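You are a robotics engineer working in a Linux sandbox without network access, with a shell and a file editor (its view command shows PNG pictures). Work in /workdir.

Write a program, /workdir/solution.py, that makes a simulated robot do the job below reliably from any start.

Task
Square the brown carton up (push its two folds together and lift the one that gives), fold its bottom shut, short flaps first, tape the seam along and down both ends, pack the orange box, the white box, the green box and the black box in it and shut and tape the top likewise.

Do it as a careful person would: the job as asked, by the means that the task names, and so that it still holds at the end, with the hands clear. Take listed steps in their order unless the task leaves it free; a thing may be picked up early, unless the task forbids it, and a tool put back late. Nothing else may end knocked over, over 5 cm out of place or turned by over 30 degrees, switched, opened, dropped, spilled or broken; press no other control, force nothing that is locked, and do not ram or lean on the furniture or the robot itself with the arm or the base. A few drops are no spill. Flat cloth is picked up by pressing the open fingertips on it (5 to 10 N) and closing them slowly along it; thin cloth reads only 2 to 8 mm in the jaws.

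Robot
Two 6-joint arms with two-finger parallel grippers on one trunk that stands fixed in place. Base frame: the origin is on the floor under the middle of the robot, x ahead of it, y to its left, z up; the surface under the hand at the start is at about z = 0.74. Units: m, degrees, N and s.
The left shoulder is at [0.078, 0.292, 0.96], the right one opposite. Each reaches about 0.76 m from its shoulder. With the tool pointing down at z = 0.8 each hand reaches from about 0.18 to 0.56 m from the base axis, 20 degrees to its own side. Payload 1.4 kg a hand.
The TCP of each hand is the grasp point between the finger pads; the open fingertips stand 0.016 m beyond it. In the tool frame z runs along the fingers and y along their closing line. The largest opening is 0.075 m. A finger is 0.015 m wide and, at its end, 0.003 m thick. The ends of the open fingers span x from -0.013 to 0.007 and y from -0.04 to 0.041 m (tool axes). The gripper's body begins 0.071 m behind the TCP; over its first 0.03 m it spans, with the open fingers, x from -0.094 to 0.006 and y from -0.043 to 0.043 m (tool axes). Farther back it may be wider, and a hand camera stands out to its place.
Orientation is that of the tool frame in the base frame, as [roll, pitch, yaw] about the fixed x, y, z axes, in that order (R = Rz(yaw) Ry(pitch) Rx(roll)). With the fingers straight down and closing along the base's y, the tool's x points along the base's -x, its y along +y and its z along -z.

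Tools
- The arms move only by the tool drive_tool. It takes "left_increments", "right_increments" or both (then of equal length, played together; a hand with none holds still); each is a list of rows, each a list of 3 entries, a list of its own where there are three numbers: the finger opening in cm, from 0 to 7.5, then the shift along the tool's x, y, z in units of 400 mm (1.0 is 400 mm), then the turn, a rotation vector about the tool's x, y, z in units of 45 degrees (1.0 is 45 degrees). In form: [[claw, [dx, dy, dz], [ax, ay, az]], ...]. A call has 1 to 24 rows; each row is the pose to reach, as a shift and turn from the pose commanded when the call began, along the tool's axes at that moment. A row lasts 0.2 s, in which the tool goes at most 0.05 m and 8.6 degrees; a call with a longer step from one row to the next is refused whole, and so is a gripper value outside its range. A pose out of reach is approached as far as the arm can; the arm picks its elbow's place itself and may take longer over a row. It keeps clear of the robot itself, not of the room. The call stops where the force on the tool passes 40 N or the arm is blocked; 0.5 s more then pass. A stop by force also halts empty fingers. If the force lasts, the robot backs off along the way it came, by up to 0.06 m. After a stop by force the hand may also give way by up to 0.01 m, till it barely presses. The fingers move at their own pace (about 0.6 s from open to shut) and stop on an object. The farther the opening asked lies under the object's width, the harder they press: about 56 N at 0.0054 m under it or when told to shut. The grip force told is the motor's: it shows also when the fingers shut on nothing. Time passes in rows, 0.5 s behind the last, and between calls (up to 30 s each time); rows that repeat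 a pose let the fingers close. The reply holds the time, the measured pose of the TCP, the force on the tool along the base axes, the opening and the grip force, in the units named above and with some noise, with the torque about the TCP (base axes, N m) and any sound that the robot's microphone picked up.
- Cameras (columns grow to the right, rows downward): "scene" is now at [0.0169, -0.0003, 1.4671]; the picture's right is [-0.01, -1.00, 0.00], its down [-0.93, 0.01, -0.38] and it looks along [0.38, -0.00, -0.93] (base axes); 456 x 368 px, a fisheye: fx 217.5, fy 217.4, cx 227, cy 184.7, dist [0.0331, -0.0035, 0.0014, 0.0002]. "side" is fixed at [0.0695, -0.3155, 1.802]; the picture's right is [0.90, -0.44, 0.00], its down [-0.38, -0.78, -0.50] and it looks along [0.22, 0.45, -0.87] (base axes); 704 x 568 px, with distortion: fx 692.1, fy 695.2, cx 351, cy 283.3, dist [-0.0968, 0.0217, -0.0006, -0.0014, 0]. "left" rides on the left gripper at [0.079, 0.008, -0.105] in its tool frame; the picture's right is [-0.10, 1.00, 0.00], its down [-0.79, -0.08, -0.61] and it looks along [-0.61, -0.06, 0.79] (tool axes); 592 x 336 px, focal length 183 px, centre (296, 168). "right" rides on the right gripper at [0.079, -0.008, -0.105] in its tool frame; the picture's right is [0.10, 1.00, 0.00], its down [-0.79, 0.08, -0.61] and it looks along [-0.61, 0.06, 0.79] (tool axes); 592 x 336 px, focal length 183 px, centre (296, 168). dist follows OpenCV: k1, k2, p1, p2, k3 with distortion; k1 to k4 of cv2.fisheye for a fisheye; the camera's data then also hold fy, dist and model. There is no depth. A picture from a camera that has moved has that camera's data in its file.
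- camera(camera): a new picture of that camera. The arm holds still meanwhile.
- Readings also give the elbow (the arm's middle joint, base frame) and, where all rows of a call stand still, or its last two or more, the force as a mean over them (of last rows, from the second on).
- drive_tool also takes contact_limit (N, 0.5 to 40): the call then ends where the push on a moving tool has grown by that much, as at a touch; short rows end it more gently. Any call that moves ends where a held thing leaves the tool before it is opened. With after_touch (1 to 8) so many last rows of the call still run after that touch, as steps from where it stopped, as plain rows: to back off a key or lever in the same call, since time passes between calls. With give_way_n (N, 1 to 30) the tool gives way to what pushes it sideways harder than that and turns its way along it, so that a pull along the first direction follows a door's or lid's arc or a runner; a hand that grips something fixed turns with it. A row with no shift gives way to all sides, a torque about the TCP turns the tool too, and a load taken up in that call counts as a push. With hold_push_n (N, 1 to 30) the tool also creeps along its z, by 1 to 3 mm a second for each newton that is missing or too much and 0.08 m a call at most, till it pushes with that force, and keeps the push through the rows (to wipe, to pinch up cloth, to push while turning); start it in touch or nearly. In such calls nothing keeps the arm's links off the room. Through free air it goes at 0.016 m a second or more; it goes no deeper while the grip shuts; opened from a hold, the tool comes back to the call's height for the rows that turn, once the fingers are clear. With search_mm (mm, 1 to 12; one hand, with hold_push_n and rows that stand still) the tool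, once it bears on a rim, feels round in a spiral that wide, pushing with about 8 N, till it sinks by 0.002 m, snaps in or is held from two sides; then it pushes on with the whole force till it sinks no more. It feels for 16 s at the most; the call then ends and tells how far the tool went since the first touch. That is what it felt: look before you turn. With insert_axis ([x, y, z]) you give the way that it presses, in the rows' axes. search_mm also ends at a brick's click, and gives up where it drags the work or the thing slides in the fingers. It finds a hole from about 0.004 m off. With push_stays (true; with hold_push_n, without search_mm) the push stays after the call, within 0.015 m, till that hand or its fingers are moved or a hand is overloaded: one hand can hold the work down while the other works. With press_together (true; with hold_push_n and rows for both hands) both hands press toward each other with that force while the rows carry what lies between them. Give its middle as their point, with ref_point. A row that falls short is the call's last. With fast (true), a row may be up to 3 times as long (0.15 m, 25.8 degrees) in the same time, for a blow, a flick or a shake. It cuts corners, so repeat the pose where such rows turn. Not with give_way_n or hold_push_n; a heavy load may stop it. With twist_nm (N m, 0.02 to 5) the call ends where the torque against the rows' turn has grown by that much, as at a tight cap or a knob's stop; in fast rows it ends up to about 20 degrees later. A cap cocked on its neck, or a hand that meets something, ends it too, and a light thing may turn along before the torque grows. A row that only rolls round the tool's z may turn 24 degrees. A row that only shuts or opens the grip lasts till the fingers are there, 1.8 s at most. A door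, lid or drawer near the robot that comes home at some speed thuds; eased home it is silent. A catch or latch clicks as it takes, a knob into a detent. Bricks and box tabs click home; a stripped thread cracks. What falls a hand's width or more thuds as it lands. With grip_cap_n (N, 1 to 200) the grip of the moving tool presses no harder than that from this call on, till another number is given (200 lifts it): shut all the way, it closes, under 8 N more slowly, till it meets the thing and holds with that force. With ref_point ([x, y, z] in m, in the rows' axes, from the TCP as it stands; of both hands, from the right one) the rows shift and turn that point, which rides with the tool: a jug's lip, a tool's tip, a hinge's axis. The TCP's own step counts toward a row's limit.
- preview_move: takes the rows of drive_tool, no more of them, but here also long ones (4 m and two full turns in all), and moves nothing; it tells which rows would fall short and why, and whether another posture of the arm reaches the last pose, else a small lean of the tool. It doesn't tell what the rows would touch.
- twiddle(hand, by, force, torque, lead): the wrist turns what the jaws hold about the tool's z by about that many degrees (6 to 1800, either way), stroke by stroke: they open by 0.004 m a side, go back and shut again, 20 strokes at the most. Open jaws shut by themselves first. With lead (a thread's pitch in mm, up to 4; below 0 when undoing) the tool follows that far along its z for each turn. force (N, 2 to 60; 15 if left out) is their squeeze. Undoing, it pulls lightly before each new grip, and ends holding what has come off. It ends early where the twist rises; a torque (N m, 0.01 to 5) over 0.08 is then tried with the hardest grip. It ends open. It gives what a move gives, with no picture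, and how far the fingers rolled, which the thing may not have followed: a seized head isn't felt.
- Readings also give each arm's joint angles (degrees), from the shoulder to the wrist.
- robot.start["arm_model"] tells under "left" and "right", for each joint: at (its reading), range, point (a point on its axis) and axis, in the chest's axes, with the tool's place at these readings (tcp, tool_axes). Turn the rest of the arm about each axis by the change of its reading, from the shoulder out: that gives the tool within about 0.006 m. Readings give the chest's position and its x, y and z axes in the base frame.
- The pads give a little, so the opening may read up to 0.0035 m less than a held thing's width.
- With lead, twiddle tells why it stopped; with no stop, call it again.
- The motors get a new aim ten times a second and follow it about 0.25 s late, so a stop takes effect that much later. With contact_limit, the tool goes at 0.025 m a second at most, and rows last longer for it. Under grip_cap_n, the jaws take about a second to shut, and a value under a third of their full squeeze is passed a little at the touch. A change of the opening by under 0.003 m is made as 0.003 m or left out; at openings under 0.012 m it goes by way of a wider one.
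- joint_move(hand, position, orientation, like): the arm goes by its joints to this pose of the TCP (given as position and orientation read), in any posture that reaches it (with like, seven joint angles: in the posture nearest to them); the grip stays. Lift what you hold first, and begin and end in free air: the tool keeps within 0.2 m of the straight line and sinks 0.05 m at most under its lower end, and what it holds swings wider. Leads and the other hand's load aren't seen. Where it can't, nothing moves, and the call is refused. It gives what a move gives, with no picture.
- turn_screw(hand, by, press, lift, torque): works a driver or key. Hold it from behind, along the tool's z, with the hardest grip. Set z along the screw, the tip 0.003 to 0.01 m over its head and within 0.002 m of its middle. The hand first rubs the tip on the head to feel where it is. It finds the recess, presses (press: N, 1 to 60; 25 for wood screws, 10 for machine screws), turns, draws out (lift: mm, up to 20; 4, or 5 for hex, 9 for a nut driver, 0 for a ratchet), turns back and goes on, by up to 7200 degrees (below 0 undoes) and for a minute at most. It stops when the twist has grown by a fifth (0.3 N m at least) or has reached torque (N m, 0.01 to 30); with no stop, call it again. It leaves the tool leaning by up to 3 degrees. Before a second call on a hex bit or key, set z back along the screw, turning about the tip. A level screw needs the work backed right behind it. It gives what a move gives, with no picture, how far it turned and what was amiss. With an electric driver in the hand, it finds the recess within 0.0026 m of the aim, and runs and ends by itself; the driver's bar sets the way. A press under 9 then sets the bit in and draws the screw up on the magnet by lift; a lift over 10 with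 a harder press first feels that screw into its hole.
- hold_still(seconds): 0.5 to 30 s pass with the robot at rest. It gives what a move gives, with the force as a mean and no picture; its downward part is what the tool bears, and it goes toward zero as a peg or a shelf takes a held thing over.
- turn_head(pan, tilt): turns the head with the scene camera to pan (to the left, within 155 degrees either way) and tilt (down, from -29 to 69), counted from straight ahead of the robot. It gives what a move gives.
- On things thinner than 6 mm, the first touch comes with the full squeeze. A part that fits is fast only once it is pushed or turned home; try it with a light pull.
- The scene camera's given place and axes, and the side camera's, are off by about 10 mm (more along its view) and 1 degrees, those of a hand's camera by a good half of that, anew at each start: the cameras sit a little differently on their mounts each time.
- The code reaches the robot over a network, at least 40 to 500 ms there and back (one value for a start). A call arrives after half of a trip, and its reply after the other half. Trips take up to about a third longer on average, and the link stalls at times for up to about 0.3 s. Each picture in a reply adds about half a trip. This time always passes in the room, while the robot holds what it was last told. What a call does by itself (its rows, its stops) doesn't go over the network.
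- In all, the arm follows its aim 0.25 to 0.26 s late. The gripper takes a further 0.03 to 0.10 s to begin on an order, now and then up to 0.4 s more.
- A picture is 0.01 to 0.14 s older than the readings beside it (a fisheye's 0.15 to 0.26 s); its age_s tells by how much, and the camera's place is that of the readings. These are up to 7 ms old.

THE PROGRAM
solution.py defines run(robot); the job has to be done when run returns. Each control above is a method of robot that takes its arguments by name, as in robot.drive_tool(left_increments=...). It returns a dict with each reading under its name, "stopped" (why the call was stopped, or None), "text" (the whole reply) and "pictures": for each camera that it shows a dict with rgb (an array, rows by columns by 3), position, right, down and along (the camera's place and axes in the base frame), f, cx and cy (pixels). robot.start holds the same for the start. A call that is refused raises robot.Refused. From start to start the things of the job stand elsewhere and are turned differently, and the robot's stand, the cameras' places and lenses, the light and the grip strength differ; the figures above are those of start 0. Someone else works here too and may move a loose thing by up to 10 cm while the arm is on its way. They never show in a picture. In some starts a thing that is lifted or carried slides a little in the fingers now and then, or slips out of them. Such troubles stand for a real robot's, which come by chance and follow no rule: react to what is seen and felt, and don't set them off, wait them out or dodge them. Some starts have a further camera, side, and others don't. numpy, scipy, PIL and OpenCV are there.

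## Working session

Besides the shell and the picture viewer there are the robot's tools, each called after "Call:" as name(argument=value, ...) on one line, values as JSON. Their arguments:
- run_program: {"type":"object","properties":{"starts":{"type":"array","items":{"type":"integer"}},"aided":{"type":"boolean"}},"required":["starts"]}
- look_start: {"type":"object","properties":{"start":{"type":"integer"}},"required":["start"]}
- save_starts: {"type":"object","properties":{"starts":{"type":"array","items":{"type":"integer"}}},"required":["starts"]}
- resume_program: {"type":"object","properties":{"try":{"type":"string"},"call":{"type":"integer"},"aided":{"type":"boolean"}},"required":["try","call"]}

Start 0 reads:
clock: 0.0
left_position: [0.2779, 0.1867, 1.0233]
left_orientation: [-179.9, 0.4, 179.5]
left_contact_force: [0.1, 0.7, -0.3]
left_wrist_torque: [-0.02, 0.01, 0.01]
left_grip_width: 0.075
left_gripper_force: 0.0
left_joint angles: [23.5, 3.2, 0.0, 91.4, 85.0, 90.1, 23.0]
left_elbow: [0.0921, 0.2859, 1.2239]
right_position: [0.2931, -0.4055, 0.95]
right_orientation: [-179.8, -0.7, 179.4]
right_contact_force: [1.2, 0.2, -0.7]
right_wrist_torque: [-0.03, 0.02, 0.01]
right_grip_width: 0.075
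right_gripper_force: 0.0
right_joint angles: [-20.7, 6.3, 0.0, 104.9, 69.4, 90.4, -20.1]
right_elbow: [0.1059, -0.3169, 1.222]
chest position: [-0.0, -0.0002, 0.96]
chest axes: [[1.0, 0.0, 0.0], [0.0, 1.0, 0.0], [0.0, 0.0, 1.0]]
head pan, tilt: [-0.3, 67.8]
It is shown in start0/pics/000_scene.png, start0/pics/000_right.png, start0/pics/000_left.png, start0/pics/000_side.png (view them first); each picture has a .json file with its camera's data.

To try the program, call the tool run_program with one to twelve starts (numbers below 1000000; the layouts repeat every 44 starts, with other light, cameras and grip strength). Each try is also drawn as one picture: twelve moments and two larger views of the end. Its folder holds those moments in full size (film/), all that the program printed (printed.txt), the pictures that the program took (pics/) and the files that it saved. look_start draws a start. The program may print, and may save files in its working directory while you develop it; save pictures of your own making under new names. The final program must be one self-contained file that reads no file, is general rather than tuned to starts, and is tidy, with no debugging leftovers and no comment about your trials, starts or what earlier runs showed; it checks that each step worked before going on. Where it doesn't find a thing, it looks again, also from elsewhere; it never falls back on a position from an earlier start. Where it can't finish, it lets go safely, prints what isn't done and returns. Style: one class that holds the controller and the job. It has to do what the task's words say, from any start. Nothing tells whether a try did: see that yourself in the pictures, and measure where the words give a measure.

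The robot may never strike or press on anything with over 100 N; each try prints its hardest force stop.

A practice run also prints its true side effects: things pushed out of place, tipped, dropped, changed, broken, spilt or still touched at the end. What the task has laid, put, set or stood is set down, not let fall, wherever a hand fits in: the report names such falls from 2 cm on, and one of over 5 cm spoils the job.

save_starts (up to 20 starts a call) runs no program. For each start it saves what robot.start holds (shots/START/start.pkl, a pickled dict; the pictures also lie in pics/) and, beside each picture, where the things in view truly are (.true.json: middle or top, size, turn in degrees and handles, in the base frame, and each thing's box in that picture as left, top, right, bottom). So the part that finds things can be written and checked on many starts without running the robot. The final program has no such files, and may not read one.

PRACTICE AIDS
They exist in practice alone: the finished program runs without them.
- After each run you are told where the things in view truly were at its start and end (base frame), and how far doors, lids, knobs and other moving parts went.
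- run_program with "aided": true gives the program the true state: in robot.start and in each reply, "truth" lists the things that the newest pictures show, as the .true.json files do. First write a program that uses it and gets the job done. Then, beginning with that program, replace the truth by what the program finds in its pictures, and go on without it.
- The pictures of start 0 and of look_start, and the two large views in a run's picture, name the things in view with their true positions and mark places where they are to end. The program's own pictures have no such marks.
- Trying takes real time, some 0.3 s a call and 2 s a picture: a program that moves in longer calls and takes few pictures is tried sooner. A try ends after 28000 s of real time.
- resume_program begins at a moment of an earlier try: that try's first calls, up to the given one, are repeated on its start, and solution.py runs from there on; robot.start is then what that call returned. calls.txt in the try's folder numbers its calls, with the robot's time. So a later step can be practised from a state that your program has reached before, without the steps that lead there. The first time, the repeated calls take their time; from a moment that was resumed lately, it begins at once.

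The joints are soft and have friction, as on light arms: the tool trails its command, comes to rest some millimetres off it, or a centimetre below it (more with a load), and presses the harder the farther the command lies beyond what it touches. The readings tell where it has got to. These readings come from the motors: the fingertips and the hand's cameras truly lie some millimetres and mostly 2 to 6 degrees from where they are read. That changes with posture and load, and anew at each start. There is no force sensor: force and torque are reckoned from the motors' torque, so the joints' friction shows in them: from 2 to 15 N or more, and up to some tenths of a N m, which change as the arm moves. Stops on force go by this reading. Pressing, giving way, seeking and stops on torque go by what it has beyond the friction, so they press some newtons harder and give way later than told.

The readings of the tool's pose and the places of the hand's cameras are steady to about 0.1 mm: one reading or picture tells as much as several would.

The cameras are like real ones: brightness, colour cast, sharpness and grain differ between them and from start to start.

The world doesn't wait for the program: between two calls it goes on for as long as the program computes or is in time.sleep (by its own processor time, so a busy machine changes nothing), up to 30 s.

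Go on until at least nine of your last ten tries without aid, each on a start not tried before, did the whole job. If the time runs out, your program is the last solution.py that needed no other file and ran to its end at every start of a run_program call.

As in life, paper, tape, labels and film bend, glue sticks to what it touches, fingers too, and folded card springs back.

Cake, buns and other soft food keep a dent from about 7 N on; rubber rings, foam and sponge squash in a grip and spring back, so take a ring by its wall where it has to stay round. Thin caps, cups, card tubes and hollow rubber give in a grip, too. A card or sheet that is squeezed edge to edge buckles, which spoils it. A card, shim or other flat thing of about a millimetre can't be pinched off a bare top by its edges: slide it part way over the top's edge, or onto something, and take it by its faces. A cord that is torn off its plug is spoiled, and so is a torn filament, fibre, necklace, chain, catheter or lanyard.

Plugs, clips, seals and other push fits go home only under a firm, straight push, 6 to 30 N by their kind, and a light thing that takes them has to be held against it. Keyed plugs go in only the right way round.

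```bash
cd /workdir; ls -laR . | head -50; cat start0/pics/*.json; nproc; free -g; python3 -V
```

```text
.:
total 16
drwxr-xr-x  4 agent agent 4096 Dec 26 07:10 .
drwxr-xr-x 22 root  root  4096 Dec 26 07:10 ..
drwxr-xr-x  2 agent agent 4096 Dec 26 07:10 pics
drwxr-xr-x  3 agent agent 4096 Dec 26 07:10 start0

./pics:
total 8
drwxr-xr-x 2 agent agent 4096 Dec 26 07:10 .
drwxr-xr-x 4 agent agent 4096 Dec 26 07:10 ..

./start0:
total 12
drwxr-xr-x 3 agent agent 4096 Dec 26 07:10 .
drwxr-xr-x 4 agent agent 4096 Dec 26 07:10 ..
drwxr-xr-x 2 agent agent 4096 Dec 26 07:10 pics

./start0/pics:
total 1308
drwxr-xr-x 2 agent agent   4096 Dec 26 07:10 .
drwxr-xr-x 3 agent agent   4096 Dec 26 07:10 ..
-rw-r--r-- 1 agent agent    200 Jan  1  1970 000_left.json
-rw-r--r-- 1 agent agent 271470 Jan  1  1970 000_left.png
-rw-r--r-- 1 agent agent    198 Jan  1  1970 000_right.json
-rw-r--r-- 1 agent agent 246577 Jan  1  1970 000_right.png
-rw-r--r-- 1 agent agent    273 Jan  1  1970 000_scene.json
-rw-r--r-- 1 agent agent 235368 Jan  1  1970 000_scene.png
-rw-r--r-- 1 agent agent    278 Jan  1  1970 000_side.json
-rw-r--r-- 1 agent agent 552323 Jan  1  1970 000_side.png
{"position": [0.1985, 0.1948, 1.1276], "right": [0.1041, 0.9945, -0.0006], "down": [0.7831, -0.0817, 0.6165], "along": [0.6131, -0.0647, -0.7873], "f": 183.2, "cx": 296.0, "cy": 168.0, "age_s": 0.036}{"position": [0.2162, -0.4125, 1.0552], "right": [-0.0887, 0.9961, -0.0012], "down": [0.7959, 0.0715, 0.6013], "along": [0.599, 0.0523, -0.799], "f": 183.2, "cx": 296.0, "cy": 168.0, "age_s": 0.025}{"position": [0.0169, -0.0003, 1.4671], "right": [-0.0057, -1.0, 0.0], "down": [-0.9257, 0.0052, -0.3781], "along": [0.3781, -0.0021, -0.9258], "f": 217.5, "cx": 227.0, "cy": 184.7, "fy": 217.4, "dist": [0.0331, -0.0035, 0.0014, 0.0002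], "model": "fisheye", "age_s": 0.193}{"position": [0.0695, -0.3155, 1.802], "right": [0.8968, -0.4425, 0.0], "down": [-0.3831, -0.7764, -0.5004], "along": [0.2214, 0.4487, -0.8658], "f": 692.1, "cx": 351.0, "cy": 283.3, "fy": 695.2, "dist": [-0.0968, 0.0217, -0.0006, -0.0014, 0], "model": "radial", "age_s": 0.054}2
               total        used        free      shared  buff/cache   available
Mem:               3           0           3           0           0           3
Swap:              0           0           0
Python 3.13.15
```

View /workdir/start0/pics/000_scene.png

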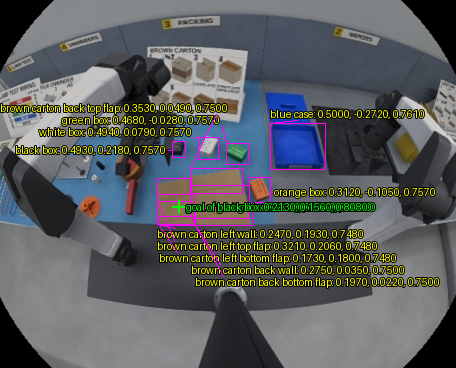

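View /workdir/start0/pics/000_side.png

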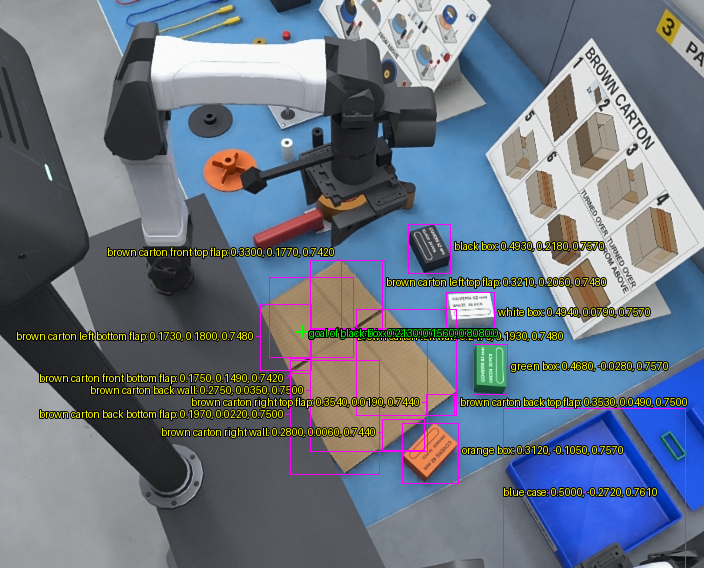

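View /workdir/start0/pics/000_left.png

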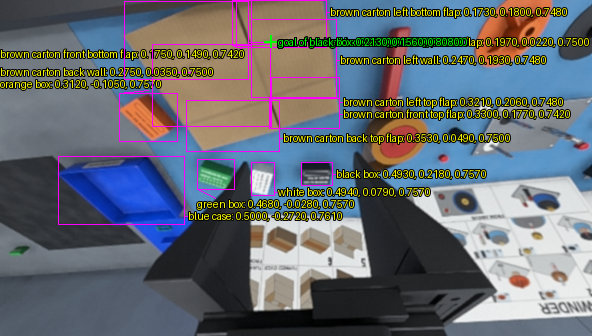

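View /workdir/start0/pics/000_right.png

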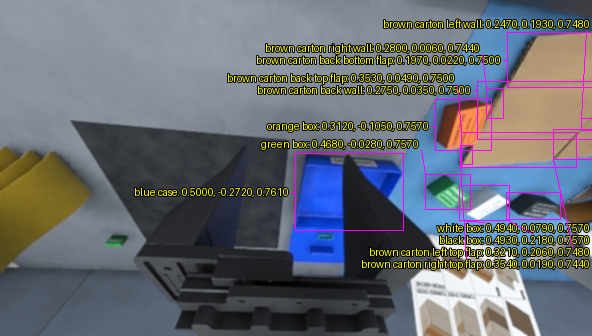

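Call:
save_starts(starts=[0,1,2,3,4,5,6,7,8,9,10,11,12,13,14,15,16,17,18,19])

```text
shots/0: start.pkl, pics/000_scene.true.json, pics/000_right.true.json, pics/000_left.true.json, pics/000_side.true.json
shots/1: start.pkl, pics/000_scene.true.json, pics/000_right.true.json, pics/000_left.true.json, pics/000_side.true.json
shots/2: start.pkl, pics/000_scene.true.json, pics/000_right.true.json, pics/000_left.true.json, pics/000_side.true.json
shots/3: start.pkl, pics/000_scene.true.json, pics/000_right.true.json, pics/000_left.true.json, pics/000_side.true.json
shots/4: start.pkl, pics/000_scene.true.json, pics/000_right.true.json, pics/000_left.true.json, pics/000_side.true.json
shots/5: start.pkl, pics/000_scene.true.json, pics/000_right.true.json, pics/000_left.true.json, pics/000_side.true.json
shots/6: start.pkl, pics/000_scene.true.json, pics/000_right.true.json, pics/000_left.true.json, pics/000_side.true.json
shots/7: start.pkl, pics/000_scene.true.json, pics/000_right.true.json, pics/000_left.true.json, pics/000_side.true.json
shots/8: start.pkl, pics/000_scene.true.json, pics/000_right.true.json, pics/000_left.true.json, pics/000_side.true.json
shots/9: start.pkl, pics/000_scene.true.json, pics/000_right.true.json, pics/000_left.true.json, pics/000_side.true.json
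shots/10: start.pkl, pics/000_scene.true.json, pics/000_right.true.json, pics/000_left.true.json, pics/000_side.true.json
shots/11: start.pkl, pics/000_scene.true.json, pics/000_right.true.json, pics/000_left.true.json, pics/000_side.true.json
shots/12: start.pkl, pics/000_scene.true.json, pics/000_right.true.json, pics/000_left.true.json, pics/000_side.true.json
shots/13: start.pkl, pics/000_scene.true.json, pics/000_right.true.json, pics/000_left.true.json, pics/000_side.true.json
shots/14: start.pkl, pics/000_scene.true.json, pics/000_right.true.json, pics/000_left.true.json, pics/000_side.true.json
shots/15: start.pkl, pics/000_scene.true.json, pics/000_right.true.json, pics/000_left.true.json, pics/000_side.true.json
shots/16: start.pkl, pics/000_scene.true.json, pics/000_right.true.json, pics/000_left.true.json, pics/000_side.true.json
shots/17: start.pkl, pics/000_scene.true.json, pics/000_right.true.json, pics/000_left.true.json, pics/000_side.true.json
shots/18: start.pkl, pics/000_scene.true.json, pics/000_right.true.json, pics/000_left.true.json, pics/000_side.true.json
shots/19: start.pkl, pics/000_scene.true.json, pics/000_right.true.json, pics/000_left.true.json, pics/000_side.true.json
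```

```bash
cd /workdir; ls -R shots/0; for f in shots/0/pics/*.true.json; do echo $f; python3 -m json.tool --compact $f | head -c 6000; echo; break; done; python3 -c "
import pickle,pprint
d=pickle.load(open('shots/0/start.pkl','rb'))
for k,v in d.items():
    if k=='pictures':
        for kk,vv in v.items(): print(kk,{a:(b if a!='rgb' else b.shape) for a,b in vv.items()})
    else: print(k,v)
"; pip list 2>/dev/null
```

```text
shots/0:
pics
start.pkl

shots/0/pics:
000_left.json
000_left.png
000_left.true.json
000_right.json
000_right.png
000_right.true.json
000_scene.json
000_scene.png
000_scene.true.json
000_side.json
000_side.png
000_side.true.json
shots/0/pics/000_left.true.json
{"time_s":0.0,"things":[{"name":"orange box","centre":[0.312,-0.105,0.757],"size":[0.072,0.048,0.034],"yaw":-161.0,"tilt":0,"foot_top_z":[0.74,0.774],"box":[119,93,177,141]},{"name":"brown carton inside","top":[0.213,0.156,0.808],"size":[0.178,0.118],"yaw":-80.0},{"name":"white box","centre":[0.494,0.079,0.757],"size":[0.072,0.048,0.034],"yaw":-22.0,"tilt":0,"foot_top_z":[0.74,0.774],"box":[251,162,274,195]},{"name":"green box","centre":[0.468,-0.028,0.757],"size":[0.072,0.048,0.034],"yaw":59.0,"tilt":0,"foot_top_z":[0.74,0.774],"box":[197,159,234,189]},{"name":"black box","centre":[0.493,0.218,0.757],"size":[0.072,0.048,0.034],"yaw":-96.0,"tilt":0,"foot_top_z":[0.74,0.774],"box":[301,162,332,185]},{"name":"brown carton left wall","centre":[0.247,0.193,0.748],"moves":"turns","axis":[-0.98,-0.18,0.0],"pivot":[0.258,0.129,0.748],"now":2.0,"shut_open":[90.0,0.0],"box":[251,19,336,97]},{"name":"brown carton left top flap","centre":[0.321,0.206,0.748],"handles":[[0.345,0.21,0.748]],"moves":"turns","axis":[-0.18,0.98,-0.03],"pivot":[0.288,0.2,0.748],"now":0.0,"shut_open":[90.0,0.0],"box":[271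,77,339,128]},{"name":"brown carton front top flap","centre":[0.33,0.177,0.742],"handles":[[0.354,0.181,0.742]],"moves":"turns","axis":[0.18,-0.98,0.0],"pivot":[0.297,0.171,0.742],"now":0.0,"shut_open":[90.0,0.0],"box":[269,98,339,128]},{"name":"brown carton left bottom flap","centre":[0.173,0.18,0.748],"handles":[[0.152,0.155,0.749]],"moves":"turns","axis":[0.18,-0.98,0.03],"pivot":[0.206,0.186,0.748],"now":0.0,"shut_open":[90.0,0.0],"box":[236,0,326,47]},{"name":"brown carton front bottom flap","centre":[0.175,0.149,0.742],"handles":[[0.145,0.175,0.742]],"moves":"turns","axis":[-0.18,0.98,0.0],"pivot":[0.207,0.155,0.742],"now":0.0,"shut_open":[90.0,0.0],"box":[232,0,251,45]},{"name":"brown carton back wall","centre":[0.275,0.035,0.75],"moves":"turns","axis":[-0.98,-0.18,0.0],"pivot":[0.292,-0.058,0.748],"now":178.0,"shut_open":[90.0,0.0],"box":[152,44,270,126]},{"name":"blue case","centre":[0.5,-0.272,0.761],"size":[0.19,0.19,0.042],"yaw":-90.0,"tilt":0,"foot_top_z":[0.74,0.782],"box":[58,156,184,224]},{"name":"brown carton back top flap","centre":[0.353,0.049,0.75],"handles":[[0.377,0.054,0.75]],"moves":"turns","axis":[-0.18,0.98,0.0],"pivot":[0.32,0.043,0.75],"now":0.0,"shut_open":[90.0,0.0],"box":[186,100,279,151]},{"name":"brown carton back bottom flap","centre":[0.197,0.022,0.75],"handles":[[0.178,-0.013,0.75]],"moves":"turns","axis":[0.18,-0.98,0.0],"pivot":[0.23,0.027,0.75],"now":0.0,"shut_open":[90.0,0.0],"box":[124,1,248,79]},{"name":"brown carton right wall","centre":[0.28,0.006,0.744],"moves":"turns","axis":[-0.98,-0.18,0.0],"pivot":[0.269,0.07,0.743],"now":2.0,"shut_open":[90.0,0.0]},{"name":"brown carton right top flap","centre":[0.354,0.019,0.744],"handles":[[0.378,0.023,0.744]],"moves":"turns","axis":[0.18,-0.98,0.03],"pivot":[0.321,0.013,0.744],"now":-0.0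,"shut_open":[90.0,0.0]}]}

stopped None
text clock: 0.0
left_position: [0.2779, 0.1867, 1.0233]
left_orientation: [-179.9, 0.4, 179.5]
left_contact_force: [0.1, 0.7, -0.3]
left_wrist_torque: [-0.02, 0.01, 0.01]
left_grip_width: 0.075
left_gripper_force: 0.0
left_joint angles: [23.5, 3.2, 0.0, 91.4, 85.0, 90.1, 23.0]
left_elbow: [0.0921, 0.2859, 1.2239]
right_position: [0.2931, -0.4055, 0.95]
right_orientation: [-179.8, -0.7, 179.4]
right_contact_force: [1.2, 0.2, -0.7]
right_wrist_torque: [-0.03, 0.02, 0.01]
right_grip_width: 0.075
right_gripper_force: 0.0
right_joint angles: [-20.7, 6.3, 0.0, 104.9, 69.4, 90.4, -20.1]
right_elbow: [0.1059, -0.3169, 1.222]
chest position: [-0.0, -0.0002, 0.96]
chest axes: [[1.0, 0.0, 0.0], [0.0, 1.0, 0.0], [0.0, 0.0, 1.0]]
head pan, tilt: [-0.3, 67.8]
clock 0.0
left_position [0.2779, 0.1867, 1.0233]
left_orientation [-179.9, 0.4, 179.5]
left_contact_force [0.1, 0.7, -0.3]
left_wrist_torque [-0.02, 0.01, 0.01]
left_grip_width 0.075
left_gripper_force 0.0
left_joint angles [23.5, 3.2, 0.0, 91.4, 85.0, 90.1, 23.0]
left_elbow [0.0921, 0.2859, 1.2239]
right_position [0.2931, -0.4055, 0.95]
right_orientation [-179.8, -0.7, 179.4]
right_contact_force [1.2, 0.2, -0.7]
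right_wrist_torque [-0.03, 0.02, 0.01]
right_grip_width 0.075
right_gripper_force 0.0
right_joint angles [-20.7, 6.3, 0.0, 104.9, 69.4, 90.4, -20.1]
right_elbow [0.1059, -0.3169, 1.222]
chest position [-0.0, -0.0002, 0.96]
chest axes [[1.0, 0.0, 0.0], [0.0, 1.0, 0.0], [0.0, 0.0, 1.0]]
head pan, tilt [-0.3, 67.8]
scene {'position': array([ 1.6900e-02, -3.0000e-04,  1.4671e+00]), 'right': array([-0.0057, -1.    ,  0.    ]), 'down': array([-0.9257,  0.0052, -0.3781]), 'along': array([ 0.3781, -0.0021, -0.9258]), 'f': 217.5, 'cx': 227.0, 'cy': 184.7, 'fy': 217.4, 'dist': array([ 0.0331, -0.0035,  0.0014,  0.0002]), 'model': 'fisheye', 'age_s': 0.193, 'rgb': (368, 456, 3)}
right {'position': array([ 0.2162, -0.4125,  1.0552]), 'right': array([-0.0887,  0.9961, -0.0012]), 'down': array([0.7959, 0.0715, 0.6013]), 'along': array([ 0.599 ,  0.0523, -0.799 ]), 'f': 183.2, 'cx': 296.0, 'cy': 168.0, 'age_s': 0.025, 'rgb': (336, 592, 3)}
left {'position': array([0.1985, 0.1948, 1.1276]), 'right': array([ 1.041e-01,  9.945e-01, -6.000e-04]), 'down': array([ 0.7831, -0.0817,  0.6165]), 'along': array([ 0.6131, -0.0647, -0.7873]), 'f': 183.2, 'cx': 296.0, 'cy': 168.0, 'age_s': 0.036, 'rgb': (336, 592, 3)}
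side {'position': array([ 0.0695, -0.3155,  1.802 ]), 'right': array([ 0.8968, -0.4425,  0.    ]), 'down': array([-0.3831, -0.7764, -0.5004]), 'along': array([ 0.2214,  0.4487, -0.8658]), 'f': 692.1, 'cx': 351.0, 'cy': 283.3, 'fy': 695.2, 'dist': array([-0.0968,  0.0217, -0.0006, -0.0014,  0.    ]), 'model': 'radial', 'age_s': 0.054, 'rgb': (568, 704, 3)}
arm_model {'left': {'at': [23.5, 3.23, 0.0, 91.36, 85.03, 90.06, 23.05], 'range': [[-148.0, 173.0], [-88.0, 118.0], [0.0, 0.0], [2.0, 175.0], [-88.0, 88.0], [2.0, 178.0], [-118.0, 118.0]], 'point': [[0.06, 0.3, -0.0409], [0.0783, 0.292, 0.0], [0.0783, 0.292, 0.0], [0.092, 0.2861, 0.2636], [0.3203, 0.1868, 0.3038], [0.357, 0.1709, 0.23], [0.321, 0.1866, 0.1945]], 'axis': [[0.0, 0.0, -1.0], [0.3987, 0.9171, 0.0], [0.0, 0.0, 0.0], [0.3987, 0.9171, 0.0], [0.3987, 0.9171, 0.0], [0.9171, -0.3987, 0.0066], [-0.0065, 0.0017, 1.0]], 'slides': [False, False, False, False, False, False, False], 'tcp': [0.2779, 0.1867, 0.0632], 'tool_axes': [[-1.0, 0.0079, -0.0065], [0.0079, 1.0, -0.0016], [0.0065, -0.0017, -1.0]]}, 'right': {'at': [-20.7, 6.31, 0.0, 104.88, 69.43, 90.41, -20.09], 'range': [[-148.0, 173.0], [-88.0, 118.0], [0.0, 0.0], [2.0, 175.0], [-88.0, 88.0], [2.0, 178.0], [-118.0, 118.0]], 'point': [[0.06, -0.3, -0.0409], [0.0787, -0.307, 0.0], [0.0787, -0.307, 0.0], [0.1059, -0.3173, 0.2624], [0.3398, -0.4057, 0.2298], [0.376, -0.4194, 0.1554], [0.3386, -0.4056, 0.1205]], 'axis': [[0.0, 0.0, 1.0], [0.3535, 0.9354, 0.0], [0.0, 0.0, 0.0], [0.3535, 0.9354, 0.0], [0.3535, 0.9354, 0.0], [-0.9354, 0.3535, 0.0107], [-0.0125, -0.0029, -0.9999]], 'slides': [False, False, False, False, False, False, False], 'tcp': [0.293, -0.4055, -0.0099], 'tool_axes': [[-0.9999, 0.0106, 0.0125], [0.0106, 0.9999, -0.003], [-0.0125, -0.0029, -0.9999]]}}
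```

```bash
cd /workdir; cat shots/0/pics/000_side.true.json
```

```text
{"time_s": 0.0, "things": [{"name": "orange box", "centre": [0.312, -0.105, 0.757], "size": [0.072, 0.048, 0.034], "yaw": -161.0, "tilt": 0, "foot_top_z": [0.74, 0.774], "box": [402, 423, 458, 483]}, {"name": "brown carton inside", "top": [0.213, 0.156, 0.808], "size": [0.178, 0.118], "yaw": -80.0}, {"name": "white box", "centre": [0.494, 0.079, 0.757], "size": [0.072, 0.048, 0.034], "yaw": -22.0, "tilt": 0, "foot_top_z": [0.74, 0.774], "box": [446, 292, 494, 328]}, {"name": "green box", "centre": [0.468, -0.028, 0.757], "size": [0.072, 0.048, 0.034], "yaw": 59.0, "tilt": 0, "foot_top_z": [0.74, 0.774], "box": [473, 344, 507, 394]}, {"name": "black box", "centre": [0.493, 0.218, 0.757], "size": [0.072, 0.048, 0.034], "yaw": -96.0, "tilt": 0, "foot_top_z": [0.74, 0.774], "box": [408, 224, 450, 273]}, {"name": "brown carton left wall", "centre": [0.247, 0.193, 0.748], "moves": "turns", "axis": [-0.98, -0.18, 0.0], "pivot": [0.258, 0.129, 0.748], "now": 2.0, "shut_open": [90.0, 0.0], "box": [269, 277, 353, 357]}, {"name": "brown carton left top flap", "centre": [0.321, 0.206, 0.748], "handles": [[0.345, 0.21, 0.748]], "moves": "turns", "axis": [-0.18, 0.98, -0.03], "pivot": [0.288, 0.2, 0.748], "now": 0.0, "shut_open": [90.0, 0.0], "box": [310, 260, 382, 329]}, {"name": "brown carton front top flap", "centre": [0.33, 0.177, 0.742], "handles": [[0.354, 0.181, 0.742]], "moves": "turns", "axis": [0.18, -0.98, 0.0], "pivot": [0.297, 0.171, 0.742], "now": 0.0, "shut_open": [90.0, 0.0], "box": [341, 260, 385, 330]}, {"name": "brown carton left bottom flap", "centre": [0.173, 0.18, 0.748], "handles": [[0.152, 0.155, 0.749]], "moves": "turns", "axis": [0.18, -0.98, 0.03], "pivot": [0.206, 0.186, 0.748], "now":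 0.0, "shut_open": [90.0, 0.0], "box": [260, 304, 311, 370]}, {"name": "brown carton front bottom flap", "centre": [0.175, 0.149, 0.742], "handles": [[0.145, 0.175, 0.742]], "moves": "turns", "axis": [-0.18, 0.98, 0.0], "pivot": [0.207, 0.155, 0.742], "now": 0.0, "shut_open": [90.0, 0.0], "box": [290, 358, 310, 373]}, {"name": "brown carton back wall", "centre": [0.275, 0.035, 0.75], "moves": "turns", "axis": [-0.98, -0.18, 0.0], "pivot": [0.292, -0.058, 0.748], "now": 178.0, "shut_open": [90.0, 0.0], "box": [310, 328, 427, 451]}, {"name": "blue case", "centre": [0.5, -0.272, 0.761], "size": [0.19, 0.19, 0.042], "yaw": -90.0, "tilt": 0, "foot_top_z": [0.74, 0.782], "box": [503, 408, 685, 573]}, {"name": "brown carton back top flap", "centre": [0.353, 0.049, 0.75], "handles": [[0.377, 0.054, 0.75]], "moves": "turns", "axis": [-0.18, 0.98, 0.0], "pivot": [0.32, 0.043, 0.75], "now": 0.0, "shut_open": [90.0, 0.0], "box": [356, 309, 456, 415]}, {"name": "brown carton back bottom flap", "centre": [0.197, 0.022, 0.75], "handles": [[0.178, -0.013, 0.75]], "moves": "turns", "axis": [0.18, -0.98, 0.0], "pivot": [0.23, 0.027, 0.75], "now": 0.0, "shut_open": [90.0, 0.0], "box": [290, 360, 379, 474]}, {"name": "brown carton right wall", "centre": [0.28, 0.006, 0.744], "moves": "turns", "axis": [-0.98, -0.18, 0.0], "pivot": [0.269, 0.07, 0.743], "now": 2.0, "shut_open": [90.0, 0.0], "box": [382, 419, 424, 450]}, {"name": "brown carton right top flap", "centre": [0.354, 0.019, 0.744], "handles": [[0.378, 0.023, 0.744]], "moves": "turns", "axis": [0.18, -0.98, 0.03], "pivot": [0.321, 0.013, 0.744], "now": -0.0, "shut_open": [90.0, 0.0], "box": [426, 394, 454, 415]}]}
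```

```bash
cd /workdir; mkdir -p v; python3 -c "
from PIL import Image
im=Image.open('shots/0/pics/000_side.png'); 
im.resize((1408,1136),Image.LANCZOS).save('v/a.png')
im.crop((470,30,704,350)).resize((936,1280),Image.LANCZOS).save('v/b.png')
im=Image.open('shots/0/pics/000_scene.png'); 
im.resize((1368,1104),Image.LANCZOS).save('v/c.png')
"
```

```text
(no output)
```

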